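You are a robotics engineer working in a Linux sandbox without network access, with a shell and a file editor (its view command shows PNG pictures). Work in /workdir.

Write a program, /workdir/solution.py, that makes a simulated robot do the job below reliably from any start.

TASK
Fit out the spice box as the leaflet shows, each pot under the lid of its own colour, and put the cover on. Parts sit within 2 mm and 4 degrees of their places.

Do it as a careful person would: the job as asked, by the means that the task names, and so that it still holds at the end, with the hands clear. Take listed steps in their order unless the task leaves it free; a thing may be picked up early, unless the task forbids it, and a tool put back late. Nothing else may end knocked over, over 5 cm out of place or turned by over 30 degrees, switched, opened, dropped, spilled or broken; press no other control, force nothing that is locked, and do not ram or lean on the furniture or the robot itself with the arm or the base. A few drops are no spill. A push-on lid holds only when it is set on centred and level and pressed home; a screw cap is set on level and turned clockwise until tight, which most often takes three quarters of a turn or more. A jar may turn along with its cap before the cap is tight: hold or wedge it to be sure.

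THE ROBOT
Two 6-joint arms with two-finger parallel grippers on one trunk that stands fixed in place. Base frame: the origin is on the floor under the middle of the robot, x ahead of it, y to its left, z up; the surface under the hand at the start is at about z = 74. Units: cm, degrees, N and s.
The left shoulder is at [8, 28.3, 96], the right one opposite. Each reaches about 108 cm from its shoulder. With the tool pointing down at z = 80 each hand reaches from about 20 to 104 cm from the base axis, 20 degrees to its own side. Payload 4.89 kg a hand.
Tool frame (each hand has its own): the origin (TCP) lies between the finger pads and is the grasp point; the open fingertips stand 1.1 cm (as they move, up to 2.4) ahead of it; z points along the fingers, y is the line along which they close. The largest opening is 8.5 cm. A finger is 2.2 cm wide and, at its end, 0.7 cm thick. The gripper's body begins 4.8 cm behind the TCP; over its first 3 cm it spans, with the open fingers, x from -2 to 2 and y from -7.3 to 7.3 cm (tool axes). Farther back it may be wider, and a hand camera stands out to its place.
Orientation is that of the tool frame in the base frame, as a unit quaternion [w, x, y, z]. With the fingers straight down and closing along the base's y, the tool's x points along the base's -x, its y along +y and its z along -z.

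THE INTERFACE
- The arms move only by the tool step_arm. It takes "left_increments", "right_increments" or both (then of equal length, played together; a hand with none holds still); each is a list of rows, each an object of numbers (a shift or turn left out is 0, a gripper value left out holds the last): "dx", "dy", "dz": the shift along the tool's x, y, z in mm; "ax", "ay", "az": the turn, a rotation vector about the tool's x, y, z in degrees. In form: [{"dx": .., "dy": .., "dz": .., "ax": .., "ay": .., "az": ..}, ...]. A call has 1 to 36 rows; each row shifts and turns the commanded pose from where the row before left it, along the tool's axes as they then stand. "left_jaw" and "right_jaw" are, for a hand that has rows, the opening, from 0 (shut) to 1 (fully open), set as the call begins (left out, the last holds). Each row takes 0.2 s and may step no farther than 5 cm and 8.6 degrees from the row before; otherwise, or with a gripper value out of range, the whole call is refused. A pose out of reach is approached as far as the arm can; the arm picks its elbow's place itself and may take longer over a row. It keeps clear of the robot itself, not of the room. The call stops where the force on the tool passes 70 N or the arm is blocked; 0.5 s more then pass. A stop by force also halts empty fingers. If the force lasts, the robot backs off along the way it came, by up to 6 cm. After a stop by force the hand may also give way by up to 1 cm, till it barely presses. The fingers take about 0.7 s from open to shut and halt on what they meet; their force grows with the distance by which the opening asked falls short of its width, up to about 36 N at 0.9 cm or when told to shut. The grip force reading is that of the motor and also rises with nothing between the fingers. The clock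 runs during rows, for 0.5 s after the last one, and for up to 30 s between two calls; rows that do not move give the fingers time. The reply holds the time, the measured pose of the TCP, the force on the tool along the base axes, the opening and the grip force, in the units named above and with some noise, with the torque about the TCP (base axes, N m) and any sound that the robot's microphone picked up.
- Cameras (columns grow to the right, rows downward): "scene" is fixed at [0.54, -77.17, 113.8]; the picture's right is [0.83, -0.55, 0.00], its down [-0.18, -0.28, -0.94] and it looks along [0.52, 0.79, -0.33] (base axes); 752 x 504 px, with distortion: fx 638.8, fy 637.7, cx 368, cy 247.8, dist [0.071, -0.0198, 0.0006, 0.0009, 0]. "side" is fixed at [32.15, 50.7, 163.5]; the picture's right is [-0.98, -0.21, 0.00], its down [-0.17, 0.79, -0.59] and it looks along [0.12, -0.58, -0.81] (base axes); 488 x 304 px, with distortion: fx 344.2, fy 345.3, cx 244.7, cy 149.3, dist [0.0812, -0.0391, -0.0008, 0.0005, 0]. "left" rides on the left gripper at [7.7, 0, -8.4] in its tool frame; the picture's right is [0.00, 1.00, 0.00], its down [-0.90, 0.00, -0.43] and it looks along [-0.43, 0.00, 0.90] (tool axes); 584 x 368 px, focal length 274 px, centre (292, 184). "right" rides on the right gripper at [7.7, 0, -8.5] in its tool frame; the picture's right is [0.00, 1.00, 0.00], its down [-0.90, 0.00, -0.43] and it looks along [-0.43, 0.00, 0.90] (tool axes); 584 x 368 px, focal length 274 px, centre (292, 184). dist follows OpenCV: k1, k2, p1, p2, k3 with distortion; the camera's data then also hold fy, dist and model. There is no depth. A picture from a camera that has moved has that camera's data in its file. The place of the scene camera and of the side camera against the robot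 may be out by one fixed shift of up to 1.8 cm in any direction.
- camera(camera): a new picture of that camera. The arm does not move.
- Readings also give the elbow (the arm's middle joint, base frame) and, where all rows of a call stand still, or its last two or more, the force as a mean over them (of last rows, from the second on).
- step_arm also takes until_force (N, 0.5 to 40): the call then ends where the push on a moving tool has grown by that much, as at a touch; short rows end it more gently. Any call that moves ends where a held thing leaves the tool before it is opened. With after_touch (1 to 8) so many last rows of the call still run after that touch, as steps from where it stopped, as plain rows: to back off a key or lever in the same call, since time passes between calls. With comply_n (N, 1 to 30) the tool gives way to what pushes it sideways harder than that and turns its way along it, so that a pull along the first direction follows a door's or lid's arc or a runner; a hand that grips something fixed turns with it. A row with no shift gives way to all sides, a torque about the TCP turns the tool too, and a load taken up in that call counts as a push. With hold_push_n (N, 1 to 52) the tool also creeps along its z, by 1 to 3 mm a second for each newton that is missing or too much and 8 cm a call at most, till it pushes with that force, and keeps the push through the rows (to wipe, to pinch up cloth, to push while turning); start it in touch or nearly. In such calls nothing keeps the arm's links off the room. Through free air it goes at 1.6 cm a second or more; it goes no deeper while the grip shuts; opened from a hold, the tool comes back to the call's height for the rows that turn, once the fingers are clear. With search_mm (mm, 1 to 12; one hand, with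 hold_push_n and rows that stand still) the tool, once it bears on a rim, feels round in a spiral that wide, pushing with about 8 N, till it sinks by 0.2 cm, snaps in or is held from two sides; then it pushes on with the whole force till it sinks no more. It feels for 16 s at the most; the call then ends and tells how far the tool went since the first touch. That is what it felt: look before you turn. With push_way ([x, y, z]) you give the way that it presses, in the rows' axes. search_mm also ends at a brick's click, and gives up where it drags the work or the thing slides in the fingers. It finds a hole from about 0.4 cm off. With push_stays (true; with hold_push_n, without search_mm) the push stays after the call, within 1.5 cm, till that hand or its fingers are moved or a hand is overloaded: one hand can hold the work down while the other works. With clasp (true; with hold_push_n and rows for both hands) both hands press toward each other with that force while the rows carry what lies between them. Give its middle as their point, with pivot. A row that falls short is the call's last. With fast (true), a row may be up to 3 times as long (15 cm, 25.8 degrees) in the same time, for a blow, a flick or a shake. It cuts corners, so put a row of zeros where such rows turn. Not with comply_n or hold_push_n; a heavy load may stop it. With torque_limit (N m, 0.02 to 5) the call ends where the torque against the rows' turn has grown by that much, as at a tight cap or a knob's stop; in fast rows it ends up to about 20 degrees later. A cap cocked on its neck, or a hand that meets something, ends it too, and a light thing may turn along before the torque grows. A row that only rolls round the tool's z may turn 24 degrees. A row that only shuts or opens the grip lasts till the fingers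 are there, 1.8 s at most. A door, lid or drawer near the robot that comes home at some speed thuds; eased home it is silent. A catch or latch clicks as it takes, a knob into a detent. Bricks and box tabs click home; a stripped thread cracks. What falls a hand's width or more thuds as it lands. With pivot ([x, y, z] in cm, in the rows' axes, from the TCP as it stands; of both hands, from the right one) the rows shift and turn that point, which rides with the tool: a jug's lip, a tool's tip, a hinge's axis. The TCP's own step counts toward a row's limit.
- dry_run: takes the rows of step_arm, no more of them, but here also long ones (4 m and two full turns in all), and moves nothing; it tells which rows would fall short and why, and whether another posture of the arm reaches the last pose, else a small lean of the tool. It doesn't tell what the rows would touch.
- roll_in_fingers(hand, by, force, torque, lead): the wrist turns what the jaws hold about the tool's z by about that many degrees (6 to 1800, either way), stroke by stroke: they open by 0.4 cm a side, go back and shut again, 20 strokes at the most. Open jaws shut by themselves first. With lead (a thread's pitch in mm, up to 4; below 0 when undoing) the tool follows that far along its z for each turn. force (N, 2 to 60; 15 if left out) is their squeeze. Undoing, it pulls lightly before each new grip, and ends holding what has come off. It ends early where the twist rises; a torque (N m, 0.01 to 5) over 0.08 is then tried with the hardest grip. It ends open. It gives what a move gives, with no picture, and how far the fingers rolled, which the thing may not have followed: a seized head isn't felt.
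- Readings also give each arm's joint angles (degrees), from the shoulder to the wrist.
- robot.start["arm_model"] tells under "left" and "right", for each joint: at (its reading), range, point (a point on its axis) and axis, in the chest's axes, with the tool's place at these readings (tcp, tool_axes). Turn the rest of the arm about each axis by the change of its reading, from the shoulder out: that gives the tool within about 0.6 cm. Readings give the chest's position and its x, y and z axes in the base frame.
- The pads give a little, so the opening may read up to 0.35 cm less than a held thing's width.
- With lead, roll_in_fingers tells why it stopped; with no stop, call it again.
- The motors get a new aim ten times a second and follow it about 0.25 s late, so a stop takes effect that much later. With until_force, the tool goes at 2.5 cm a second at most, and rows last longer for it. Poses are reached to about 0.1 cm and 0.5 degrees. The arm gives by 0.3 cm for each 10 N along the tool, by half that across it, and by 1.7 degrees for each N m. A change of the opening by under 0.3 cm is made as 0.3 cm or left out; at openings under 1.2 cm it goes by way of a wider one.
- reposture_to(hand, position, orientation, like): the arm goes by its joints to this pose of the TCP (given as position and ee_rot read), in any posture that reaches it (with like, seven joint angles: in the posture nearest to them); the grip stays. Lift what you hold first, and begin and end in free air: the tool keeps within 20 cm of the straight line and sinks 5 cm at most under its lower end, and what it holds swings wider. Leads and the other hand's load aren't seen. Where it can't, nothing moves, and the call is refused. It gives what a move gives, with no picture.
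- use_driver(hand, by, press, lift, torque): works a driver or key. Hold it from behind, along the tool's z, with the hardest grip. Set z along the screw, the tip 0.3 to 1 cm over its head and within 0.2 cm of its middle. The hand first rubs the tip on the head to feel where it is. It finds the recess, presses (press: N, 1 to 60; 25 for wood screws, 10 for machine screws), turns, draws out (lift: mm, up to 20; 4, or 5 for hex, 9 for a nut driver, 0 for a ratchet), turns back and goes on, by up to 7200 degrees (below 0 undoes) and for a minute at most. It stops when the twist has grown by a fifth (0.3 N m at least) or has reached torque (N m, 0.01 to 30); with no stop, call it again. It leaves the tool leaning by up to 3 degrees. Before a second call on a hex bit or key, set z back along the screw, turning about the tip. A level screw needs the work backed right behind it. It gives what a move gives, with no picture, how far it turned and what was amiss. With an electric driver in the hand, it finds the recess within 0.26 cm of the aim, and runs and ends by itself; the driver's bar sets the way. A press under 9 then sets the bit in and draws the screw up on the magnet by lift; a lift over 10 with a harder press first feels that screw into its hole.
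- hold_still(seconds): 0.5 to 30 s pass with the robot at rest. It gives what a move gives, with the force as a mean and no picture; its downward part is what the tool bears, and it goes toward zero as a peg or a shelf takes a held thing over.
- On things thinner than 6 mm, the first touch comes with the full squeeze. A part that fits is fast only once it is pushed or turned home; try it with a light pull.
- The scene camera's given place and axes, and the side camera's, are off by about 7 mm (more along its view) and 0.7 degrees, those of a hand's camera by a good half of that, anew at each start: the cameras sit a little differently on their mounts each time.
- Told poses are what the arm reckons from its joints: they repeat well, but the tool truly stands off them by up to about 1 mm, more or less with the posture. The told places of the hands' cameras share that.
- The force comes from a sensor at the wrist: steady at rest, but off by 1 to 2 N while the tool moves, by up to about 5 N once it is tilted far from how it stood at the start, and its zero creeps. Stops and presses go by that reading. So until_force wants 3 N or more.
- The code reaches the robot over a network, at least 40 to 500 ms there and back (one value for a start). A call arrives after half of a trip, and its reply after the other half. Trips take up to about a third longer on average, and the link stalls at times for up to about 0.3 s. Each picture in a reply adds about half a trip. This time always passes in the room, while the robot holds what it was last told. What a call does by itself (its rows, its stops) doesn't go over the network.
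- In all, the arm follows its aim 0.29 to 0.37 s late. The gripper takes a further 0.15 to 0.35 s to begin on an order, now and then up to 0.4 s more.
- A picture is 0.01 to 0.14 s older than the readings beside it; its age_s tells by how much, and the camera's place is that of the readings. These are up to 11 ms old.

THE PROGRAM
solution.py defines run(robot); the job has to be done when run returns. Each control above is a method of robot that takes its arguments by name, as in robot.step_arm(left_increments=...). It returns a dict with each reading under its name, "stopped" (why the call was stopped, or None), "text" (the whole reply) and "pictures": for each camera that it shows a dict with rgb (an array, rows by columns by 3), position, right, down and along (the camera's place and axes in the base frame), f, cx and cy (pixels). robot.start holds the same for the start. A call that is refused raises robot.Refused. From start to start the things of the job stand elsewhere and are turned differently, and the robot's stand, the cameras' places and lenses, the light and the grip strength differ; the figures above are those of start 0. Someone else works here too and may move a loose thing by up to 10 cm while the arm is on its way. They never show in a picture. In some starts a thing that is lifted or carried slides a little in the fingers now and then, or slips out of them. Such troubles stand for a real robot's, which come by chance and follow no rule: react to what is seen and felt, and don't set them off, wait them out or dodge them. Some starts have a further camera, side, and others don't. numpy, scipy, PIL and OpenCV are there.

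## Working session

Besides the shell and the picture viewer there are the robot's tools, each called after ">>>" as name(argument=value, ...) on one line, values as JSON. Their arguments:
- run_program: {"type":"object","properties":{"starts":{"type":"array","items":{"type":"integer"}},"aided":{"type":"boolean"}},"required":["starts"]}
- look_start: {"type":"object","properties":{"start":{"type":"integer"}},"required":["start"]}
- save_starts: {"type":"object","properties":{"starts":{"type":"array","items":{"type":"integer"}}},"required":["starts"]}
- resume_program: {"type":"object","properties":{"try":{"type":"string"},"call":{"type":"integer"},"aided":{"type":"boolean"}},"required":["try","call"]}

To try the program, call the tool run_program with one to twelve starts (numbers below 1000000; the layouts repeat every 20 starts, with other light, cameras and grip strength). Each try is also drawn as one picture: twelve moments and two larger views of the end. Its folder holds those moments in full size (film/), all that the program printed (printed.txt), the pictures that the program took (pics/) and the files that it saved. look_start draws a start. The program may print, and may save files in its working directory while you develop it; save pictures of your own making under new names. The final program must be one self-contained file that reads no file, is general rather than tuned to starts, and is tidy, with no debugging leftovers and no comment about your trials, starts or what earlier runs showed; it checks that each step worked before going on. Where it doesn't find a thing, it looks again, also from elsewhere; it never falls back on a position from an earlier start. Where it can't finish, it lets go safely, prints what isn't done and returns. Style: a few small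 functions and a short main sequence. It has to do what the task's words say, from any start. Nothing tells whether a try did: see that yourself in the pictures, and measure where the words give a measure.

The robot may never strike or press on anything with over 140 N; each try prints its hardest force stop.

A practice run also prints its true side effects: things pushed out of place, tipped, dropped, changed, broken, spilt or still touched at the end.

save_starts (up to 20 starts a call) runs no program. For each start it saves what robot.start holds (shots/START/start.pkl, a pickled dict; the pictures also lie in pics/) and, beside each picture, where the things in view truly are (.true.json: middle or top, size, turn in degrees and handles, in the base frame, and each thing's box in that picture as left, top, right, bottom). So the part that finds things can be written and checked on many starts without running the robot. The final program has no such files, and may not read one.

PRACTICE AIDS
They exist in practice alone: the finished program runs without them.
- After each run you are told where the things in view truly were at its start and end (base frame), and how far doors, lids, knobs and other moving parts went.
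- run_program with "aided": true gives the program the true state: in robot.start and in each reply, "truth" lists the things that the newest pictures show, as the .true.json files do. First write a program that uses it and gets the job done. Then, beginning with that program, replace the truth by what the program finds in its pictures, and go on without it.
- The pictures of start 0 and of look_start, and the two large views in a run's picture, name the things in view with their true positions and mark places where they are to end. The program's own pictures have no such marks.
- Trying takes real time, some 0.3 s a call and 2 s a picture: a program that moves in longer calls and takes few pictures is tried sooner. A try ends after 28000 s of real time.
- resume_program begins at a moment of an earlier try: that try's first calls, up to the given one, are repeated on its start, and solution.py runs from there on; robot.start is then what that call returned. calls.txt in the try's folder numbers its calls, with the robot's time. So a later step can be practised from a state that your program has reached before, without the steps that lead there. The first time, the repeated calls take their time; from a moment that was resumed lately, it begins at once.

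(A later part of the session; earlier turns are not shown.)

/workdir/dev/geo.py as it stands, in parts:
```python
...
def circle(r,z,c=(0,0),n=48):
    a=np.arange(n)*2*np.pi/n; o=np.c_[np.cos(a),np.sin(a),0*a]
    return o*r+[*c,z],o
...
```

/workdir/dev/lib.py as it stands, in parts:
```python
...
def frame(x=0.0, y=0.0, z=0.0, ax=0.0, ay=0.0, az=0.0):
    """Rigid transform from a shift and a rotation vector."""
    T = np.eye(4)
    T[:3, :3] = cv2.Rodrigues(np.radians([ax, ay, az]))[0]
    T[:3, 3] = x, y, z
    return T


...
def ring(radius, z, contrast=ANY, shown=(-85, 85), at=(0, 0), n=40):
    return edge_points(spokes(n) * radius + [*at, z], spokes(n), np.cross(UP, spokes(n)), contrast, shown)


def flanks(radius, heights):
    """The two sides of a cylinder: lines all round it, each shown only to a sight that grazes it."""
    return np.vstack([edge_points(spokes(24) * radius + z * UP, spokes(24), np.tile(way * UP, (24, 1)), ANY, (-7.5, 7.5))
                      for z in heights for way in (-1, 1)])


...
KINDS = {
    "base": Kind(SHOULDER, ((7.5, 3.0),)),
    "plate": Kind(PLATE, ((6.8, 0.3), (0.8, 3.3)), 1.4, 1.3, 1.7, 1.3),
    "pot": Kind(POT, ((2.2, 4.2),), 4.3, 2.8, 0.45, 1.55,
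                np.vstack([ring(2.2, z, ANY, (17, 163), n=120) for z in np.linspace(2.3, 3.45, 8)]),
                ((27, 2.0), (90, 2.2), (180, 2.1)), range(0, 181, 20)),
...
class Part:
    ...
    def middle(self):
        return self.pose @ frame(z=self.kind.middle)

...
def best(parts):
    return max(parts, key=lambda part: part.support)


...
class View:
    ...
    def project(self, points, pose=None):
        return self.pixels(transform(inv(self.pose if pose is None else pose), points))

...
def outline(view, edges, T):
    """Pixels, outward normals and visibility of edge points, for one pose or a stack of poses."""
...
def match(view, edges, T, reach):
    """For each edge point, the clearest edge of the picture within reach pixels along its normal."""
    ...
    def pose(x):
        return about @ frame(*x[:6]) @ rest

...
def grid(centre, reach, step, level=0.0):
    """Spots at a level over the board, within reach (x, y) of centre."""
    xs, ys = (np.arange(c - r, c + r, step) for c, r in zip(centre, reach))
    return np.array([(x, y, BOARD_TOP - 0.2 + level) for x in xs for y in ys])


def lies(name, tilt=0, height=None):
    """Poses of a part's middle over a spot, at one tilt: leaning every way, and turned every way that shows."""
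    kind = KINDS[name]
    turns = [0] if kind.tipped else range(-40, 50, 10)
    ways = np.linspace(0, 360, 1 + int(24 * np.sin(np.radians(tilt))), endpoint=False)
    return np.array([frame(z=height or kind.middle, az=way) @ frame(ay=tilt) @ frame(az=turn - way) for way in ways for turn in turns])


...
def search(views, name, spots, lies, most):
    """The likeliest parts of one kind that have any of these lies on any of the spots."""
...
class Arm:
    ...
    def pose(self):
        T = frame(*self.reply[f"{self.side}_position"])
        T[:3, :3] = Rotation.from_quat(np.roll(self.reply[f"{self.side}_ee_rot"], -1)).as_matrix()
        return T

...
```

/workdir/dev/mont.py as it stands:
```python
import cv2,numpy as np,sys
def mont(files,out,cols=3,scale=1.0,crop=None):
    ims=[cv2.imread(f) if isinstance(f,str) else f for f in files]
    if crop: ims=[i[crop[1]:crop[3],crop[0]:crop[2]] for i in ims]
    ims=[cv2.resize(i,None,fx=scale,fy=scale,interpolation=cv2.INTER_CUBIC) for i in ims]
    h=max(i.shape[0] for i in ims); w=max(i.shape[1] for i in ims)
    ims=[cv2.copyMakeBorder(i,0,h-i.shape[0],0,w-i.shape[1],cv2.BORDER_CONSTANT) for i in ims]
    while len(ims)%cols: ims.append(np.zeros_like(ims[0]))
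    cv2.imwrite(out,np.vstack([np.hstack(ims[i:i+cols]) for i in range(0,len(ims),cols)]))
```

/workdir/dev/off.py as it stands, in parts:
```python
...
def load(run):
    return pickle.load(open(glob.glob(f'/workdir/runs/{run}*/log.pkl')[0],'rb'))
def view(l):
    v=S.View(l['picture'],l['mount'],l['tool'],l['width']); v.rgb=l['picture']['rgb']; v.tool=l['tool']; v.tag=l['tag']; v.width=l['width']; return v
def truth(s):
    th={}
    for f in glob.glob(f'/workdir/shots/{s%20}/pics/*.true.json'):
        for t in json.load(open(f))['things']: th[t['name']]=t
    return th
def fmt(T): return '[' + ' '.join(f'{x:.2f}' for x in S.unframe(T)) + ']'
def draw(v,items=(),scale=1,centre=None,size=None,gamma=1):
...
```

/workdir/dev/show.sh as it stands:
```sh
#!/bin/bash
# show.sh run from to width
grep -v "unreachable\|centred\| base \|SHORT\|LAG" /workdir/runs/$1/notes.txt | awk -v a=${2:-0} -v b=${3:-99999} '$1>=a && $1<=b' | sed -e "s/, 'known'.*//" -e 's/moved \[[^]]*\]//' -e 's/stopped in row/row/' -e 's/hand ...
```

>>> run_program(starts=[64,67,70], aided=true)

```text
start 64: the program ran to its end; ended at 2181 s after 993 calls; force stops 0; side effects: none; picture: runs/024_start64/film.png
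truly, at the start (base frame, cm): well plate middle [53.8, 36.4, 76.5], turned 88.0 degrees; red spice pot middle [61.4, -7.2, 77.0], turned 113.0 degrees; red pot lid middle [40.5, 7.7, 76.0], turned -135.0 degrees; green spice pot middle [61.6, 16.6, 77.0], turned -45.0 degrees; green pot lid middle [36.0, -25.7, 76.0], turned -164.0 degrees; blue spice pot middle [48.2, 17.4, 77.0], turned 68.0 degrees; blue pot lid middle [42.0, -1.1, 76.0], turned -93.0 degrees; white spice pot middle [54.0, -8.7, 77.0], turned -163.0 degrees; white pot lid middle [53.3, 24.9, 76.0], turned -58.0 degrees; spice box cover middle [66.2, -26.2, 78.3], turned -20.0 degrees; spice box base middle [53.5, 5.0, 76.4], turned -90.0 degrees; blue felt board middle [51.5, 5.0, 74.4], turned -90.0 degrees; spice box leaflet middle [82.0, 16.9, 87.3], turned -81.0 degrees; brass paperweight middle [52.0, 67.5, 74.8], turned 100.0 degrees; green trinket case middle [62.0, 71.0, 74.8], turned -96.0 degrees
truly, at the end (base frame, cm): well plate middle [53.5, 5.0, 78.2], turned 90.0 degrees; red spice pot middle [56.5, 8.1, 77.4], turned 159.0 degrees; red pot lid middle [56.5, 8.1, 80.0], turned -135.0 degrees; green spice pot middle [56.6, 1.9, 77.4], turned 97.0 degrees; green pot lid middle [53.2, -2.8, 77.1], turned -177.0 degrees; blue spice pot middle [50.4, 1.9, 77.4], turned 111.0 degrees; blue pot lid middle [42.0, -1.1, 76.0], turned -93.0 degrees; white spice pot middle [50.4, 8.0, 77.4], turned 152.0 degrees; white pot lid middle [53.3, 24.9, 76.0], turned -58.0 degrees; spice box cover middle [66.2, -26.3, 78.3], turned -20.0 degrees
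truly, parts that move: brown mailer right inner wall turns from 90 (shut) to 0 (open) degrees: 0 at the start, 0 to 0 on the way, 0 at the end
practice drop; looking again
practice drop; looking again
the pot has to be set down first; looking again
practice drop; looking again
the lid has been moved; looking again
a lid is not to be seen; looking again
the left hand was held up: stopped in row 11 (left hand): the force on the tool changed by as much as was asked; the commanded pose now lies on the row's line, as far along as the tool got; looking again
the lid has been moved; looking again
the lid has been moved; looking again
the fingers missed the lid; looking again
the lid is not where it was; looking again
the lid has been moved; looking again
the fingers missed the lid; looking again
the fingers missed the lid; looking again
the fingers missed the lid; looking again
a lid is not to be seen; looking again
a lid is not to be seen; looking again
Stopped: the lid could not be fitted. Not done: green lid, blue lid, white lid, cover.

start 67: the program ran to its end; ended at 1854 s after 805 calls; force stops 0; side effects: none; picture: runs/024_start67/film.png
truly, at the start (base frame, cm): well plate middle [76.8, 34.9, 76.5], turned -9.0 degrees; red spice pot middle [61.3, -27.9, 77.0], turned -51.0 degrees; red pot lid middle [92.0, 16.9, 76.0], turned -24.0 degrees; green spice pot middle [92.0, 26.8, 77.0], turned 120.0 degrees; green pot lid middle [62.8, -35.2, 76.0], turned -74.0 degrees; blue spice pot middle [61.1, -5.0, 77.0], turned 56.0 degrees; blue pot lid middle [59.9, -19.9, 75.8], turned 62.0 degrees; white spice pot middle [79.9, -15.0, 77.0], turned 164.0 degrees; white pot lid middle [83.0, 11.7, 76.0], turned -9.0 degrees; spice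 box cover middle [83.0, -32.8, 78.4], turned 30.0 degrees; red pill case middle [68.0, 62.5, 74.9], turned 90.0 degrees; spice box base middle [78.5, 0.0, 76.4], turned -90.0 degrees; brass paperweight middle [77.0, 62.5, 74.8], turned 100.0 degrees; blue felt board middle [76.5, 0.0, 74.4], turned -90.0 degrees
truly, at the end (base frame, cm): well plate middle [78.5, 0.1, 78.2], turned 0.0 degrees; red spice pot middle [81.7, 3.2, 77.4], turned 38.0 degrees; red pot lid middle [81.7, 3.2, 80.0], turned -23.0 degrees; green spice pot middle [81.5, -3.0, 77.4], turned 26.0 degrees; green pot lid middle [81.5, -3.0, 80.0], turned -82.0 degrees; blue spice pot middle [75.5, -3.0, 77.4], turned 58.0 degrees; blue pot lid middle [75.5, -3.0, 80.0], turned -61.0 degrees; white spice pot middle [75.4, 3.3, 77.4], turned 119.0 degrees; white pot lid middle [75.3, 3.3, 80.0], turned -9.0 degrees; spice box cover middle [78.6, 0.0, 80.7], turned 0.0 degrees; red pill case middle [68.0, 62.5, 74.9], turned 90.0 degrees; brown mailer right front ear middle [64.6, 77.5, 74.1], turned to -0.0 degrees (shut 90.0, open 0.0); brass paperweight middle [77.0, 62.5, 74.8], turned 100.0 degrees
truly, parts that move: brown mailer right front ear turns from 90 (shut) to 0 (open) degrees: -0 at the start, -0 to -0 on the way, -0 at the end; brown mailer right inner wall turns from 90 (shut) to 0 (open) degrees: 0 at the start, 0 to 0 on the way, 0 at the end
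practice drop; looking again
the pot is not where it was; looking again
practice drop; looking again
practice drop; looking again
practice drop; looking again
the pot has to be set down first; looking again
practice drop; looking again
practice drop; looking again
practice drop; looking again
the cover has to be set down first; looking again
The spice box is fitted out and covered.

start 70: the program ran to its end; ended at 1684 s after 764 calls; force stops 0; side effects: none; picture: runs/024_start70/film.png
truly, at the start (base frame, cm): well plate middle [53.8, 31.3, 76.5], turned -14.0 degrees; red spice pot middle [39.7, 20.6, 77.0], turned 152.0 degrees; red pot lid middle [60.9, 7.9, 76.0], turned 91.0 degrees; green spice pot middle [32.5, 4.8, 77.0], turned 139.0 degrees; green pot lid middle [59.9, -8.7, 76.0], turned 141.0 degrees; blue spice pot middle [51.2, 19.8, 77.0], turned 176.0 degrees; blue pot lid middle [31.1, -2.4, 76.0], turned 156.0 degrees; white spice pot middle [39.0, -29.3, 77.0], turned 56.0 degrees; white pot lid middle [37.4, 33.6, 76.0], turned 96.0 degrees; spice box cover middle [54.9, -30.9, 78.4], turned -55.0 degrees; spice box base middle [48.5, 0.0, 76.4], turned -90.0 degrees; blue felt board middle [46.5, 0.0, 74.4], turned -90.0 degrees; spice box leaflet middle [81.2, 12.5, 87.3], turned -75.0 degrees; green trinket case middle [57.0, 66.0, 74.8], turned -96.0 degrees; brass paperweight middle [47.0, 62.5, 74.8], turned 100.0 degrees
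truly, at the end (base frame, cm): well plate middle [48.5, 0.0, 78.2], turned 0.0 degrees; red spice pot middle [51.6, 3.1, 77.4], turned -120.0 degrees; red pot lid middle [51.6, 3.1, 80.0], turned 77.0 degrees; green spice pot middle [51.6, -3.1, 77.4], turned 94.0 degrees; green pot lid middle [51.6, -3.1, 80.0], turned 151.0 degrees; blue spice pot middle [45.4, -3.0, 77.4], turned -109.0 degrees; blue pot lid middle [45.3, -2.9, 80.0], turned 153.0 degrees; white spice pot middle [45.3, 3.2, 77.4], turned 13.0 degrees; white pot lid middle [45.3, 3.1, 80.0], turned 100.0 degrees; spice box cover middle [48.5, 0.0, 80.7], turned -90.0 degrees; brass paperweight middle [47.0, 62.5, 74.8], turned 100.0 degrees; red pill case middle [38.0, 62.5, 74.9], turned 90.0 degrees; green trinket case middle [57.0, 66.0, 74.8], turned -96.0 degrees; brown mailer right inner wall middle [43.0, 70.3, 74.1], turned to 0.0 degrees (shut 90.0, open 0.0); brown mailer right wall top middle [43.0, 73.5, 74.1], turned to 0.0 degrees (shut 90.0, open 0.0); brown mailer right outer wall middle [43.0, 76.7, 74.1], turned to -0.0 degrees (shut 90.0, open 0.0)
truly, parts that move: brown mailer right inner wall turns from 90 (shut) to 0 (open) degrees: 0 at the start, 0 to 0 on the way, 0 at the end; brown mailer right wall top turns from 90 (shut) to 0 (open) degrees: 0 at the start, 0 to 0 on the way, 0 at the end; brown mailer right outer wall turns from 90 (shut) to 0 (open) degrees: -0 at the start, -0 to -0 on the way, -0 at the end
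practice drop; looking again
practice drop; looking again
the pot is not where it was; looking again
the left hand was held up: stopped in row 7 (left hand): the held thing left the tool; the commanded pose is now the measured one; looking again
the right hand was held up: stopped in row 6 (right hand): the held thing left the tool; the commanded pose is now the measured one; looking again
the pot has to be set down first; looking again
practice drop; looking again
practice drop; looking again
practice drop; looking again
practice drop; looking again
the cover has to be set down first; looking again
The spice box is fitted out and covered.
```

```bash
cd /workdir/dev; cp ../solution.py sol_drops.py; cat main.py dbg.py > ../solution.py; t=$(grep "DROP ('lid', 'green')" ../runs/024_start64/notes.txt | awk '{print $1}'); ./show.sh 024_start64 $t 9999 175 | grep -v "found\|STEP" | sed -e 's/{trail.*truth: //' -e 's/name: //g' -e 's/{name: blue.*//' | head -90
```

```text
 710.8 p111 DROP (lid, green) [54.91  0.21]
 710.8 p111 MISHAP practice drop
 783.2 p125  inspect [72.3 8.5 76.0 8 63 26] 0.55  lid None
 792.4 p127  inspect [73.2 8.4 76.6 30 -113 -9] 0.61  lid None
 792.4 p127  way 21.16 2.04 [71.5 8.2 77.1 79 5 -153]
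 801.1 p128  pre [0.0 -0.0 -0.0 0 -0 -0] 0.00
 801.1 p128 MISHAP the lid has been moved
 879.0 p142  inspect [70.1 32.8 76.8 -5 57 -19] 0.45  lid [ 0.11 -0.24  0.01 -0.02]
 888.4 p144  inspect [68.3 32.3 75.6 -10 51 -1] 0.19  lid [ 0.2  -0.21  0.05 -0.06]
 897.8 p146  inspect [70.5 15.1 76.0 1 44 22] 0.25  lid [ 0.2  -0.22  0.05 -0.05]
 907.2 p148  inspect [69.3 22.6 75.2 -11 54 -4] 0.23  lid [ 0.21 -0.22 -0.   -0.  ]
 916.6 p150  inspect [73.1 8.6 76.7 -17 -117 22] 0.45  lid [ 0.16 -0.17  0.1  -0.11]
 916.6 p150 HUNT lid [{green pot lid, centre: [53.2, -2.8, 77.1], tilt: 69}]
 916.6 p150  cand [55.5  6.6 80.7] 3 0.43 [-0.11 -0.34 -0.1  -0.12]
 916.6 p150  cand [50.2  1.5 76.2] 13 0.36 [-0.11 -0.34 -0.1  -0.12]
 916.6 p150  cand [50.4  1.7 75.4] 20 0.33 [-0.11 -0.34 -0.1  -0.12]
 941.0 p152  inspect [55.7 7.1 80.5 -5 6 5] 0.39  lid [ 0.56 -0.33  0.33 -0.18]
 949.8 p154  inspect [50.0 1.3 75.6 -18 4 0] 0.38  lid [ 0.09 -0.25  0.02  0.02]
 949.8 p154 MISHAP a lid is not to be seen
1018.3 p168  inspect [68.8 32.1 75.2 -1 64 5] 0.44  lid [ 0.1  -0.1   0.02 -0.03]
1027.7 p170  inspect [71.7 18.5 76.1 -2 61 -16] 0.71  lid None
1037.2 p172  inspect [71.7 18.6 76.1 -2 61 -17] 0.74  lid None
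1037.2 p172  way 18.88 2.36 [71.1 18.7 77.4 -2 -34 -7]
1041.5 p173  pre [-0.1 -0.1 0.0 0 -0 0] 0.27
1044.7 p173 MISHAP the left hand was held up: row 11 (left 
1117.5 p187  inspect [72.2 32.5 77.3 -25 -111 -7] 0.44  lid [ 0.12 -0.25  0.01 -0.02]
1126.3 p189  inspect [69.2 32.5 76.0 5 65 17] 0.42  lid [ 0.16 -0.16  0.07 -0.07]
1135.6 p191  inspect [71.2 12.6 76.6 5 66 21] 0.44  lid None
1144.5 p193  inspect [72.1 31.6 76.3 -26 -113 -2] 0.46  lid [ 0.11 -0.17  0.02 -0.04]
1153.0 p195  inspect [73.1 9.4 77.4 25 -112 -7] 0.63  lid None
1162.2 p197  inspect [72.2 9.3 76.8 5 63 22] 0.74  lid None
1162.2 p197  way 18.85 2.81 [71.3 9.1 77.7 79 5 -153]
1170.6 p198  pre [0.0 0.0 0.0 0 -0 0] 0.00
1170.6 p198 MISHAP the lid has been moved
1246.6 p212  inspect [73.0 32.4 76.6 -24 -113 5] 0.63  lid None
1256.1 p214  inspect [72.9 32.2 76.7 -24 -114 5] 0.72  lid None
1256.1 p214  way 18.70 2.03 [71.2 32.4 77.2 -79 5 153]
1261.6 p215  pre [0.0 0.0 0.0 0 -0 -0] 0.00
1261.6 p215 MISHAP the lid has been moved
1339.4 p229  inspect [71.3 32.5 75.8 1 49 -19] 0.45  lid [ 0.12 -0.25  0.02 -0.04]
1348.9 p231  inspect [72.5 32.5 76.8 -19 -105 -3] 0.50  lid [ 0.11 -0.22  0.01 -0.02]
1358.4 p233  inspect [72.0 19.7 76.6 19 59 15] 0.69  lid [ 0.16 -0.27  0.1  -0.24]
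1367.9 p235  inspect [72.0 19.6 76.5 19 58 15] 0.77  lid None
1367.9 p235  way 21.17 2.37 [71.5 19.7 77.8 -2 -34 -9]
1372.3 p236  pre [-0.0 -0.0 -0.0 0 0 -0] 0.30
1377.8 p236  grip 3.76 0.00 [-0.5, -1.4, 0.5]
1377.8 p236 MISHAP the fingers missed the lid
1449.0 p250  inspect [70.1 32.6 75.5 -44 46 -54] 0.42  lid [ 0.21 -0.21  0.04 -0.04]
1458.3 p252  inspect [70.4 27.2 75.9 -8 58 20] 0.34  lid [ 0.18 -0.18  0.05 -0.06]
1467.7 p254  inspect [69.4 32.4 75.9 -8 62 0] 0.29  lid [ 0.2  -0.21  0.01 -0.  ]
1477.0 p256  inspect [70.4 32.6 75.3 -9 64 -1] 0.45  lid [ 0.08 -0.08  0.   -0.  ]
1486.2 p258  inspect [69.3 33.3 75.8 -10 60 -2] 0.25  lid [ 0.21 -0.23  0.    0.  ]
1495.5 p260  inspect [70.8 30.3 75.3 -13 62 23] 0.53  lid None
1504.8 p262  inspect [72.2 30.9 75.6 21 -107 2] 0.47  lid [ 0.09 -0.1   0.02 -0.03]
1504.8 p262 MISHAP the lid is not where it was
1571.2 p276  inspect [73.8 32.8 76.9 -21 -113 1] 0.45  lid [ 0.12 -0.22  0.03 -0.06]
1579.9 p278  inspect [72.5 18.5 77.1 25 -112 -5] 0.43  lid [ 0.16 -0.18  0.09 -0.12]
1589.1 p280  inspect [72.9 31.7 76.3 -15 -110 -9] 0.43  lid [ 0.1  -0.15  0.02 -0.04]
1598.5 p282  inspect [71.2 32.0 75.8 -3 64 -20] 0.43  lid [ 0.09 -0.12  0.03 -0.08]
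1607.8 p284  inspect [73.1 21.4 76.3 -2 60 -19] 0.75  lid None
1617.2 p286  inspect [74.5 20.9 77.6 -23 -117 1] 0.59  lid None
1617.2 p286  way 29.04 2.12 [72.8 21.3 78.1 -78 7 151]
1623.0 p287  pre [0.0 -0.0 0.0 0 0 -0] 0.07
1623.0 p287 MISHAP the lid has been moved
1697.1 p301  inspect [72.9 19.9 76.0 0 62 -17] 0.61  lid None
1706.5 p303  inspect [73.0 19.9 76.0 1 58 -18] 0.74  lid None
1706.5 p303  way 30.19 2.67 [72.1 20.1 76.9 -78 8 150]
1711.4 p304  pre [-0.0 0.0 -0.0 -0 -0 0] 0.27
1717.6 p304  grip 3.72 0.20 [-0.9, -0.8, 0.0]
1717.6 p304 MISHAP the fingers missed the lid
1790.9 p318  inspect [71.4 33.1 75.4 -20 62 -14] 0.43  lid None
1799.7 p320  inspect [73.1 32.9 75.6 24 -110 3] 0.56  lid None
1808.8 p322  inspect [73.1 32.7 75.8 24 -111 2] 0.52  lid None
1808.8 p322  way 27.48 1.94 [71.4 32.2 76.3 76 9 -147]
1817.4 p323  pre [-0.0 0.0 -0.0 -0 -0 0] 0.17
1822.7 p323  grip 3.63 0.20 [-1.8, -2.4, 1.1]
1822.7 p323 MISHAP the fingers missed the lid
1894.5 p337  inspect [72.8 33.6 76.4 -17 -115 18] 0.52  lid None
1903.7 p339  inspect [74.5 32.3 76.6 -26 -112 -10] 0.45  lid None
1913.0 p341  inspect [73.8 19.6 76.2 0 55 -24] 0.54  lid None
1921.6 p343  inspect [74.6 19.6 75.1 8 57 -3] 0.69  lid None
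1921.6 p343  way 55.84 2.27 [74.1 19.7 76.4 -3 -34 -9]
1925.5 p344  pre [0.0 0.0 -0.0 -0 -0 0] 0.26
1930.8 p344  grip 3.76 0.20 [-1.7, -0.8, -0.3]
1930.8 p344 MISHAP the fingers missed the lid
1974.8 p356 HUNT lid [{green pot lid, centre: [53.2, -2.8, 77.1], tilt: 69}]
1974.8 p356  cand [56.4  1.9 79.1] 2 0 [-0.11 -0.34 -0.1  -0.12]
1974.8 p356  cand [50.3  1.8 79.1] 2 0 [-0.11 -0.34 -0.1  -0.12]
1974.8 p356  cand [50.2  7.8 79.2] 3 0 [-0.11 -0.34 -0.1  -0.12]
1974.8 p356 MISHAP a lid is not to be seen
```

```bash
cd /workdir/dev; cat > v2.py <<'E'
from off import *
L=load('024_start64')
items=[(127,[73.2,8.4,76.6,30,-113,-9]),(172,[71.7,18.6,76.1,-2,61,-17]),(214,[72.9,32.2,76.7,-24,-114,5])]
ims=[draw(view(L[p]),[(S.LID,S.frame(*x))],1) for p,x in items]
c=np.array([53.2,-2.8,77.1]); t=[]
for p in range(110,124):
    v=view(L[p]); q=v.project(c[None])[0]
    if 20<q[0]<564 and 20<q[1]<348 and v.free[int(q[1]),int(q[0])]: t.append(draw(v,[],3,centre=c,size=97)); print(p,L[p]['side'],L[p]['tag'])
t=(t+[np.zeros_like(t[0])]*6)[:6]
row=np.hstack(t); top=np.hstack(ims); row=np.pad(row,((0,0),(0,top.shape[1]-row.shape[1]),(0,0)))
cv2.imwrite('/workdir/pics/v2.png',np.vstack([top,row]))
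th=truth(64); print(th['blue felt board'],th['spice box leaflet'])
for s in range(20):
    th=truth(s); b=np.array(th['blue felt board']['centre'][:2]) if 'blue felt board' in th else None
    P=np.array([t['centre'][:2] for n,t in th.items() if 'pot' in n])-b
    print(s,P.min(0),P.max(0),[(n.split()[-1],t['tilt']) for n,t in th.items() if t.get('tilt') and ('pot' in n or 'cover' in n or 'plate' in n)], (np.subtract(th['spice box leaflet']['centre'][:2],b),th['spice box leaflet']['yaw']) if 'spice box leaflet' in th else '')
E
python3 v2.py
```

```text
112 right survey/assemble/run
113 right survey/assemble/run
114 right survey/assemble/run
116 right survey/assemble/run
117 right survey/assemble/run
118 left survey/assemble/run
119 left survey/assemble/run
{'name': 'blue felt board', 'centre': [51.5, 5.0, 74.4], 'size': [74.0, 32.0, 0.9], 'yaw': -90.0, 'tilt': 0, 'foot_top_z': [74.0, 74.9], 'box': [0, 0, 335, 215]} {'name': 'spice box leaflet', 'centre': [82.0, 16.9, 87.3], 'size': [42.0, 19.3, 26.5], 'yaw': -81.0, 'tilt': 0, 'foot_top_z': [74.0, 100.5], 'box': [18, 222, 303, 368]}
0 [-14.3 -37.8] [11.8 24.2] [('lid', 25)] (array([36.4, -6. ]), -96.0)
1 [-15.6 -37.6] [15.  33.1] [('lid', 29)] 
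2 [-12.9 -38.1] [16.9 29.5] [('pot', 26), ('lid', 21), ('cover', 5)] (array([34.3,  2.5]), -86.0)
3 [-14.3 -33.8] [15.8 37.9] [('plate', 7), ('pot', 26)] (array([33.2, -0.5]), -81.0)
4 [-15.5 -30.7] [10.1 19.9] [('cover', 7)] (array([30.5, 11.9]), -81.0)
5 [-15.  -24.7] [13.3 38.8] [('pot', 16)] (array([35.4,  2.9]), -86.0)
6 [-14.9 -31.6] [10.4 39.3] [('cover', 6)] 
7 [-16.6 -35.2] [15.5 26.8] [('lid', 29)] 
8 [-16.9 -36.6] [15.2 27.5] [('pot', 27)] (array([37.1, -1.2]), -91.0)
9 [-14.8 -36.2] [14.1 31.6] [] (array([ 33.1, -11. ]), -105.0)
10 [-15.4 -29.3] [14.4 33.6] [] (array([34.7, 12.5]), -75.0)
11 [-16.6 -36. ] [15.2 36.5] [('lid', 31)] (array([32.9,  1.7]), -90.0)
12 [-15.1 -26.5] [13.3 29.5] [('cover', 5)] (array([33.9, -0.6]), -97.0)
13 [-17.  -37.6] [-2.3 39. ] [('plate', 7), ('lid', 28), ('pot', 24), ('lid', 5)] 
14 [-15.8 -37.6] [10.7 38.6] [('lid', 17), ('lid', 28)] (array([31.2, -2.5]), -83.0)
15 [-15.8 -34.1] [12.8 38.6] [('lid', 17)] (array([31.2,  5.4]), -93.0)
16 [-17.  -22.7] [11.1 38. ] [('pot', 25), ('pot', 24)] (array([33.3, -9.3]), -76.0)
17 [-15. -32.] [12.  37.9] [('lid', 23)] 
18 [-15.7 -37.9] [ 6.5 33.9] [('lid', 23)] (array([35.4, -9.9]), -110.0)
19 [-13.6 -26.1] [15.6 38.7] [('pot', 17)] (array([ 33. , -12.8]), -84.0)
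```

View /workdir/pics/v2.png

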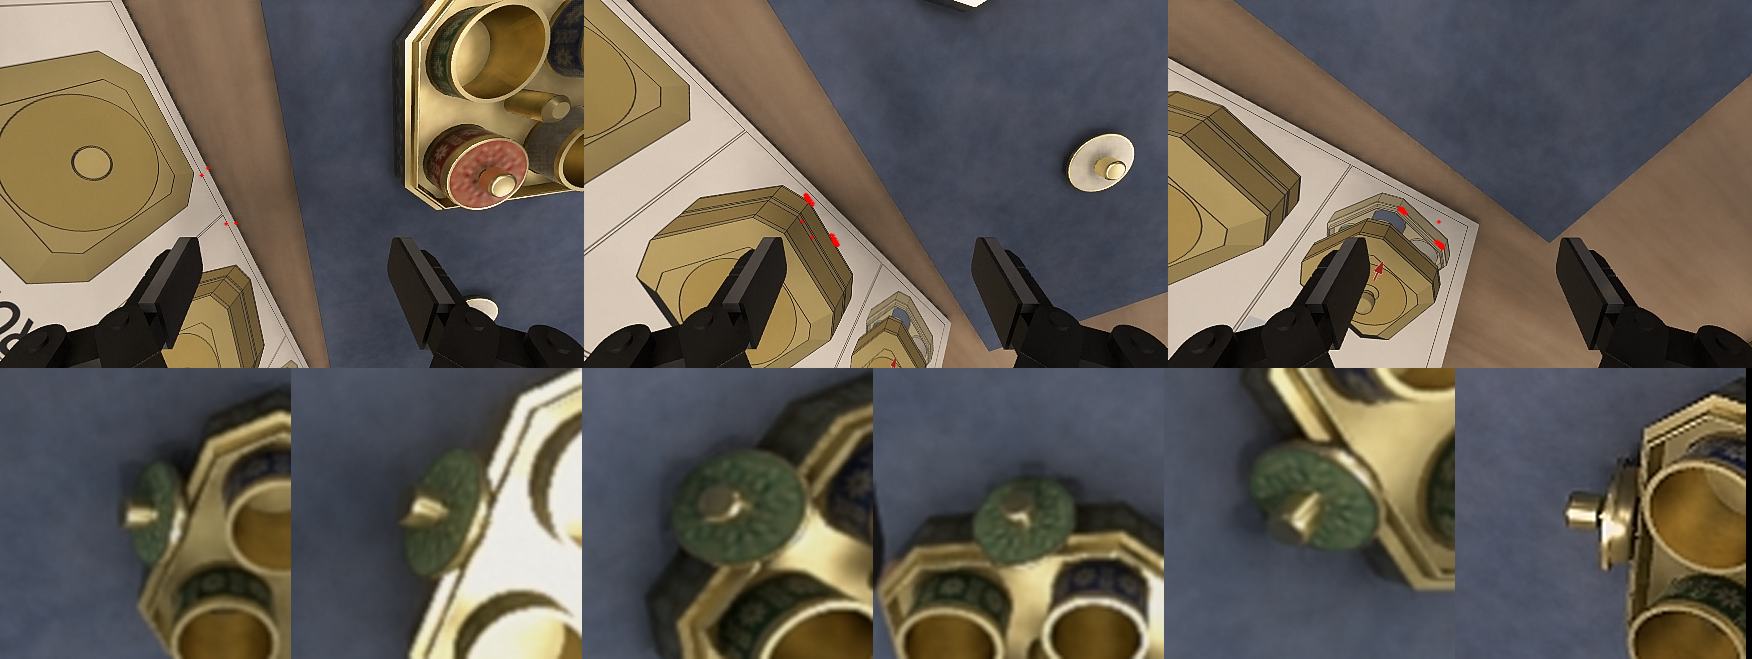

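```bash
cd /workdir/dev; ls hunts; cat h2.py; grep -h "  way" ../runs/02[0234]_*/notes.txt | awk '{print int($4)}' | sort -n | uniq -c | tr '\n' ';'; cat > e1.py <<'E'
from off import *
import time
L=load('024_start64'); views=[view(L[p]) for p in range(112,118)]
c=np.array([53.2,-2.8,77.1])
spots=np.vstack([S.grid(c[:2],(6,6),0.5,l) for l in (0,0.65)])
for tilt in (55,70,85):
    t=time.time(); F=S.search(views,'lid',spots,S.lies('lid',tilt,2.2),5)
    for p in F: print(tilt,p.middle[:3,3],round(np.degrees(np.arccos(p.pose[2,2]))),round(p.support,2),p.tint)
    print(time.time()-t)
E
python3 e1.py
```

```text
016_start31_108.pkl
016_start31_43.pkl
016_start35_279.pkl
016_start35_45.pkl
016_start35_77.pkl
016_start40_175.pkl
016_start40_66.pkl
016_start41_187.pkl
016_start41_56.pkl
from off import *
import sys
def job_of(H):
    J=S.Job.__new__(S.Job)
    known=[S.Part(n,S.frame(*x)) for n,x in H['d']['known']]
    J.base,J.loose,J.fitted=known[0],known[1:],{}
    J.board=J.base.pose[:2,3]-(2,0)
    class A:
        def __init__(s,sign): s.sign=sign
    V=[view(l) for l in H['logs']]
    J.right,J.left=A(-1),A(1); J.views={J.right:V[:6],J.left:V[6:12]}
    return J
if __name__=='__main__':
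  for f in sys.argv[1:]:
    H=pickle.load(open(f,'rb')); J=job_of(H); d=H['d']
    t=time.time(); F=sorted(J.hunt(S.Part(H['name'],S.frame(*d['trail']))),key=lambda p:-p.support)
    print(f,round(time.time()-t),d['truth'],flush=True)
    out=[]
    for q in F:
        if len(out)<3 and not any(np.linalg.norm((q.middle-o.middle)[:3,3])<0.5 for o in out) and not any(q.coincides(k) for k in J.known):
            out.append(q); print('  ',q.middle[:3,3].round(1),round(np.degrees(np.arccos(q.pose[2,2]))),round(q.support,2),q.tint,flush=True)
    371 0;      2 1;      3 18;      2 21;      1 27;      1 29;      1 30;      1 55;55 [56.9   2.26 78.16] 42 0 [ 0.26 -0.98  0.05 -0.5 ]
55 [50.7   2.57 78.07] 51 0 [ 0.29 -0.77  0.09 -0.34]
55 [52.99 -2.18 76.97] 68 0.33 [-0.15 -0.35 -0.09 -0.07]
55 [47.69 -0.05 77.17] 51 0.29 [ 0.16 -0.5   0.05 -0.15]
55 [48.77 -0.72 77.7 ] 57 0.32 [ 0.15 -0.5   0.06 -0.15]
1.8101296424865723
70 [57.62  2.76 77.69] 118 0.41 None
70 [51.04  2.45 77.84] 111 0.34 None
70 [53.08 -2.23 76.91] 114 0.43 None
70 [50.11  1.26 77.63] 120 0.36 None
70 [49.36 -1.07 76.41] 73 0.46 [ 0.05 -0.18  0.03 -0.07]
3.0155770778656006
85 [58.41  2.82 77.23] 96 0.4 None
85 [48.02  2.03 77.72] 93 0.39 None
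85 [50.17  1.59 77.74] 105 0.32 None
85 [56.71  1.96 76.35] 97 0.38 None
85 [52.47  2.04 77.54] 94 0.33 [ 0.16 -0.49  0.04 -0.22]
3.0452768802642822
```

```bash
cd /workdir/dev; cat > e2.py <<'E'
from off import *
L=load('024_start64'); views=[view(L[p]) for p in range(112,118)]
c=np.array([53.2,-2.8,77.1])
spots=S.grid((53,-2.2),(1,1),0.25)
p=S.best(S.search(views,'lid',spots,S.lies('lid',55,2.2),3)); print(p.support,fmt(p.pose))
t=[];t2=[]
for v in views:
    q=v.project(c[None])[0]
    if not(20<q[0]<564 and 20<q[1]<348 and v.free[int(q[1]),int(q[0])]): continue
    t.append(draw(v,[],5,centre=c,size=70,gamma=0.7))
    im=t[-1].copy(); o=np.round(q).astype(int)-35
    _,_,found,seen,off=S.match(v,S.LID,p.pose,2.5); px,_,_=S.outline(v,S.LID,p.pose); good=found&(abs(off)<1)
    for k in np.flatnonzero(seen): cv2.circle(im,tuple(((px[k]-o+.5)*5).astype(int).tolist()),2,(0,255,0) if good[k] else (0,0,255),-1)
    t2.append(im); print([(int(good[a:b].sum()),int(seen[a:b].sum())) for a,b in ((0,40),(40,80),(80,100),(100,140),(140,180))])
cv2.imwrite('/workdir/pics/v2.png',np.vstack([np.hstack(t),np.hstack(t2)]))
E
python3 e2.py
```

```text
0.33186813186813185 [52.93 -1.84 76.75 64.02 0.29 0.15]
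[(11, 40), (12, 40), (3, 10), (0, 0), (0, 0)]
[(15, 40), (3, 40), (0, 10), (0, 0), (0, 0)]
[(15, 40), (19, 40), (9, 12), (0, 0), (0, 0)]
[(8, 40), (11, 40), (6, 12), (0, 0), (0, 0)]
[(18, 40), (12, 40), (9, 11), (0, 0), (0, 0)]
```

View /workdir/pics/v2.png

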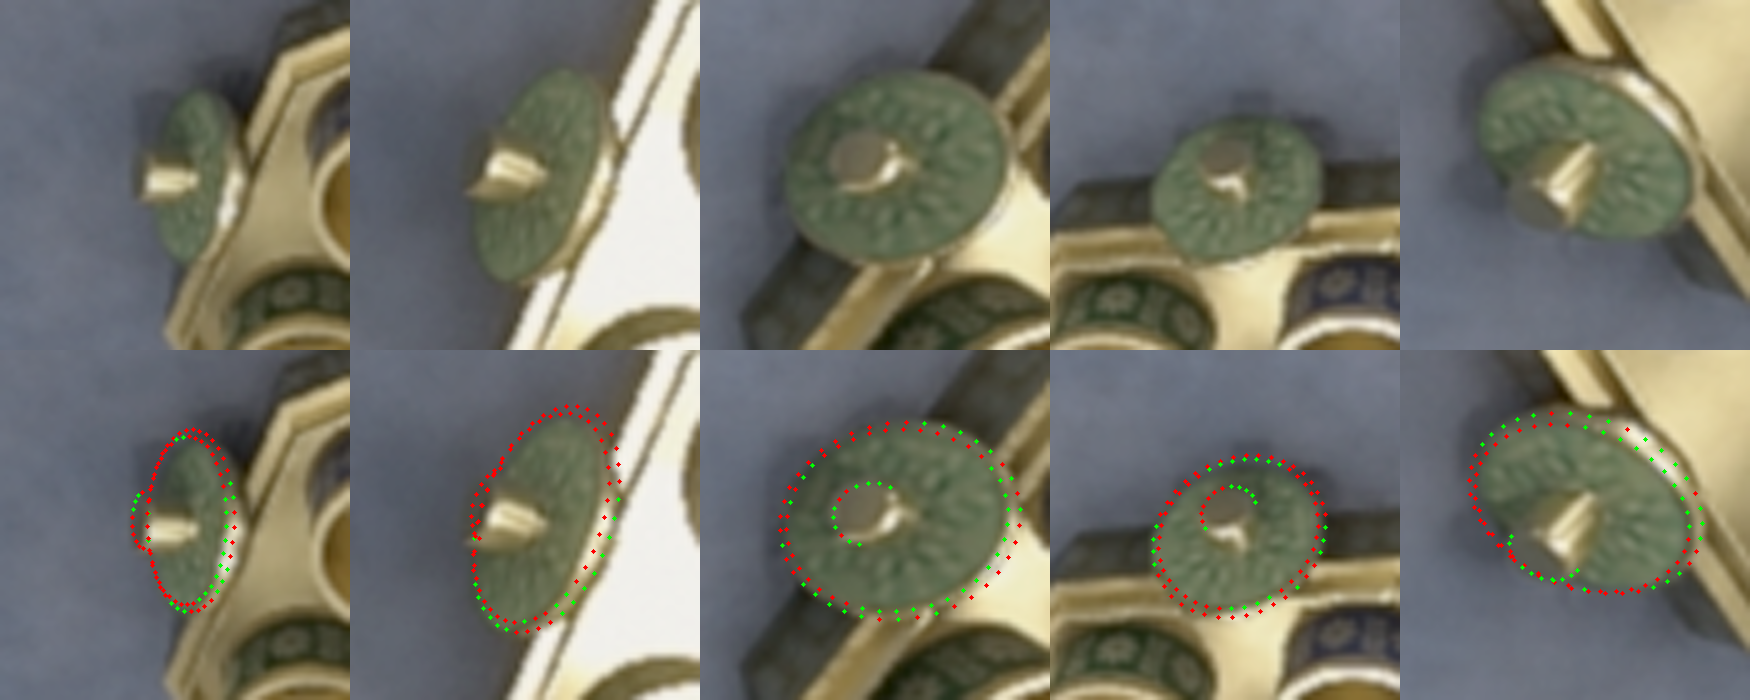

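```bash
cd /workdir/dev; cat > e3.py <<'E'
from off import *
import dataclasses,ast,re
cases=[]
for f in sorted(glob.glob('hunts/*.pkl')):
    H=pickle.load(open(f,'rb'))
    if H['name']=='lid': print(f,H['d']['truth']); cases.append((f,H))
l=[l for l in open('../runs/024_start64/notes.txt') if 'HUNT lid' in l][0]; d=ast.literal_eval(l[l.index('{'):])
L=load('024_start64'); H=dict(name='lid',d=d,logs=L[112:124]); pickle.dump(H,open('hunts/024_start64_123.pkl','wb'))
cases=[c for c in cases if '024' not in c[0]]+[('64',H)]
lid=S.KINDS['lid']
V={'face':np.vstack([S.ring(2.07,0.95),S.ring(0.68,2.08,S.ANY,(-85,6),n=20)]),
   'face2.03':np.vstack([S.ring(2.03,0.97),S.ring(0.68,2.08,S.ANY,(-85,6),n=20)]),
   'face+knob':np.vstack([S.ring(2.05,0.97),S.ring(0.68,2.1,S.ANY,(-85,85),n=20),S.flanks(0.7,(1.3,1.8))])}
for f,H in cases:
    t=H['d']['truth'][0]; c=np.array(t['centre']); y0=H['d']['known'][0][1][1]
    views=[view(l) for l in (H['logs'][6:12] if c[1]>y0 else H['logs'][:6])]
    spots=np.vstack([S.grid(c[:2],(7,7),0.5,lv) for lv in np.arange(0,6.5,0.65)])
    for k,e in V.items():
        S.KINDS['lid']=dataclasses.replace(lid,edges=e)
        F=sorted([p for tilt in (55,70) for p in S.search(views,'lid',spots,S.lies('lid',tilt),5)],key=lambda p:-p.support)
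        print(f,k,t['tilt'])
        for p in F[:4]: print('    ','TRUE ' if np.linalg.norm((p.pose@S.frame(z=1.1))[:3,3]-c)<0.7 else '     ',(p.pose@S.frame(z=1.1))[:3,3].round(1),round(np.degrees(np.arccos(p.pose[2,2]))),round(p.support,2),p.tint)
E
python3 e3.py
```

```text
hunts/016_start31_108.pkl [{'name': 'red pot lid', 'centre': [48.6, 14.3, 79.1], 'tilt': 70}]
hunts/016_start41_187.pkl [{'name': 'green pot lid', 'centre': [70.1, -7.8, 77.1], 'tilt': 68}]
hunts/016_start31_108.pkl face 70
           [48.9 16.7 78.7] 80 0.65 [ 0.01 -0.16 -0.01  0.05]
           [42.7  9.9 75.3] 69 0.51 [ 0.03 -0.26  0.05 -0.18]
           [50.4 16.2 76.7] 75 0.51 [ 0.08 -0.26  0.01 -0.06]
           [46.1 12.4 79.1] 73 0.5 None
hunts/016_start31_108.pkl face2.03 70
           [50.4 16.5 76.8] 81 0.75 None
           [49.5 16.5 76.7] 80 0.67 [ 0.06 -0.19 -0.01  0.06]
           [49.  16.7 78.7] 79 0.57 [ 0.01 -0.17 -0.01  0.08]
           [42.7  9.8 75.3] 69 0.48 [ 0.03 -0.24  0.05 -0.18]
hunts/016_start31_108.pkl face+knob 70
           [55.2  9.  75.8] 72 0.59 None
           [53.8  7.4 77.3] 125 0.5 None
           [44.9 11.9 79.1] 113 0.5 None
           [44.3  7.5 80.3] 128 0.16 None
hunts/016_start41_187.pkl face 68
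           [67.5 -5.3 75. ] 73 0.75 [ 0.16 -0.43  0.04 -0.11]
           [66.5 -6.1 76.1] 76 0.67 None
           [66.3 -7.7 78.7] 126 0.67 [ 0.16 -0.45  0.05 -0.16]
     TRUE  [69.9 -7.7 77.2] 65 0.63 [-0.08 -0.28 -0.08 -0.07]
hunts/016_start41_187.pkl face2.03 68
           [66.  -6.4 77. ] 74 0.91 [ 0.1  -0.25  0.02 -0.03]
           [67.7 -5.6 75.6] 75 0.75 None
           [66.7 -5.9 76. ] 71 0.74 [ 0.12 -0.28  0.01 -0.02]
           [71.4 -3.2 79.8] 2 0 [ 0.33 -1.08  0.09 -0.4 ]
hunts/016_start41_187.pkl face+knob 68
           [71.5 -5.6 75.1] 69 0.58 [ 0.13 -0.47  0.03 -0.21]
     TRUE  [69.9 -7.7 77.1] 64 0.56 [-0.08 -0.28 -0.08 -0.07]
           [74.9 -2.1 75.5] 73 0.45 [ 0.16 -0.38  0.13 -0.3 ]
           [66.2 -4.4 80.1] 132 0.33 None
64 face 69
           [51.2 -1.3 78.6] 75 0.87 None
           [52.6 -0.4 74.9] 75 0.82 None
           [52.2 -0.7 76.4] 72 0.53 [ 0.14 -0.56  0.03 -0.14]
           [59.3  3.8 79.1] 61 0.51 [ 0.13 -0.51  0.03 -0.1 ]
64 face2.03 69
           [52.  -0.5 76.4] 73 0.91 None
           [58.9  3.4 78.3] 72 0.84 None
           [51.1 -1.4 78.6] 76 0.78 None
           [52.4 -0.5 74.8] 75 0.75 None
64 face+knob 69
           [47.1  3.8 75.3] 100 0.5 None
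           [56.9 -0.9 75.2] 69 0.48 [ 0.01 -0.29 -0.   -0.01]
           [48.4  0.6 75.3] 58 0.46 [ 0.05 -0.23  0.02 -0.07]
           [49.4  1.2 79.2] 141 0.42 None
```

```bash
cd /workdir/dev; cat > slips2.py <<'E'
import glob,re,numpy as np
from off import truth
seen=set()
for f in sorted(glob.glob('../runs/0[0-2][0-9]_*/notes.txt')):
    run=f[8:-10]; s=int(run.split('start')[1]); th=truth(s)
    if 'spice box base' not in th: continue
    b=np.array(th['spice box base']['centre'][:2]); step=None; way=None
    for l in open(f):
        m=re.search(r'STEP (\w+) (\w+)',l)
        if m: step=m.groups()
        if '  way' in l and '[' in l: way=np.array(re.search(r'\[(.*?)\]',l).group(1).split(),float)
        if 'STOPPED' in l and 'left the tool' in l:
            p=np.array(re.findall(r'\[(.*?)\]',l)[-1].split(),float)
            print(run,step,re.search(r'row \d+',l).group(0),'from box',(p[:2]-b).round(1),'z',p[2].round(1),'travelled',np.linalg.norm(p[:2]-way[:2]).round(1) if way is not None else '')
E
python3 slips2.py
```

```text
007_start20 ('lid', 'green') row 6 from box [-13.4 -38.1] z 84.0 travelled 
008_start28 ('pot', 'blue') row 7 from box [-17.3  16. ] z 87.6 travelled 
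013_start28 ('plate', 'None') row 9 from box [ 2.2 15.9] z 86.7 travelled 20.8
013_start28 ('cover', 'None') row 7 from box [ 10.3 -21.4] z 90.3 travelled 0.1
014_start32 ('plate', 'None') row 5 from box [13.2 30. ] z 84.4 travelled 0.2
014_start32 ('cover', 'None') row 5 from box [ 11.1 -33.3] z 88.0 travelled 0.0
014_start37 ('lid', 'white') row 11 from box [-6.1 15.5] z 86.4 travelled 25.9
014_start37 ('cover', 'None') row 9 from box [ 4.  -7.2] z 89.9 travelled 22.6
014_start40 ('plate', 'None') row 7 from box [ 5.8 28.5] z 86.8 travelled 0.2
015_start41 ('pot', 'green') row 7 from box [-4.3  8.3] z 87.9 travelled 14.6
015_start41 ('pot', 'green') row 5 from box [ 7.  12.4] z 85.7 travelled 0.2
015_start41 ('pot', 'green') row 6 from box [ 3.2 -3. ] z 84.2 travelled 15.8
016_start40 ('plate', 'None') row 5 from box [-0.7 28. ] z 84.6 travelled 0.2
016_start40 ('pot', 'red') row 6 from box [-16.5 -12. ] z 87.4 travelled 0.1
016_start41 ('pot', 'green') row 11 from box [  1.2 -16.5] z 87.0 travelled 0.3
016_start41 ('pot', 'green') row 6 from box [  6.9 -17.4] z 85.6 travelled 0.0
016_start41 ('pot', 'white') row 15 from box [-13.3  -6.3] z 87.0 travelled 0.9
020_start42 ('pot', 'blue') row 7 from box [-11.3   9.7] z 88.0 travelled 0.2
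020_start42 ('pot', 'blue') row 7 from box [-12.7   3.7] z 86.4 travelled 0.3
020_start46 ('pot', 'red') row 6 from box [ -8.8 -31.6] z 86.7 travelled 0.2
020_start47 ('pot', 'blue') row 7 from box [ -6.6 -11.9] z 87.9 travelled 0.1
020_start47 ('pot', 'white') row 7 from box [  1.5 -15.1] z 87.9 travelled 0.2
020_start47 ('lid', 'green') row 13 from box [ 2.8 -0. ] z 86.5 travelled 34.7
022_start52 ('pot', 'blue') row 5 from box [-5.5 -0.3] z 87.6 travelled 12.0
022_start52 ('lid', 'white') row 6 from box [-3.3  3.7] z 86.7 travelled 16.1
022_start58 ('pot', 'blue') row 4 from box [2.7 4.1] z 87.9 travelled 6.8
022_start59 ('pot', 'red') row 5 from box [-4.7 -9.4] z 88.0 travelled 11.1
022_start59 ('pot', 'red') row 7 from box [ -7.8 -14.5] z 87.8 travelled 0.2
023_start69 ('pot', 'red') row 7 from box [ 12.2 -13.2] z 88.1 travelled 0.3
023_start73 ('cover', 'None') row 7 from box [  3.4 -13.1] z 90.2 travelled 17.8
024_start70 ('pot', 'blue') row 7 from box [ 2.6 20.1] z 87.9 travelled 0.4
024_start70 ('pot', 'white') row 6 from box [ -2.6 -14.6] z 87.7 travelled 16.2
```

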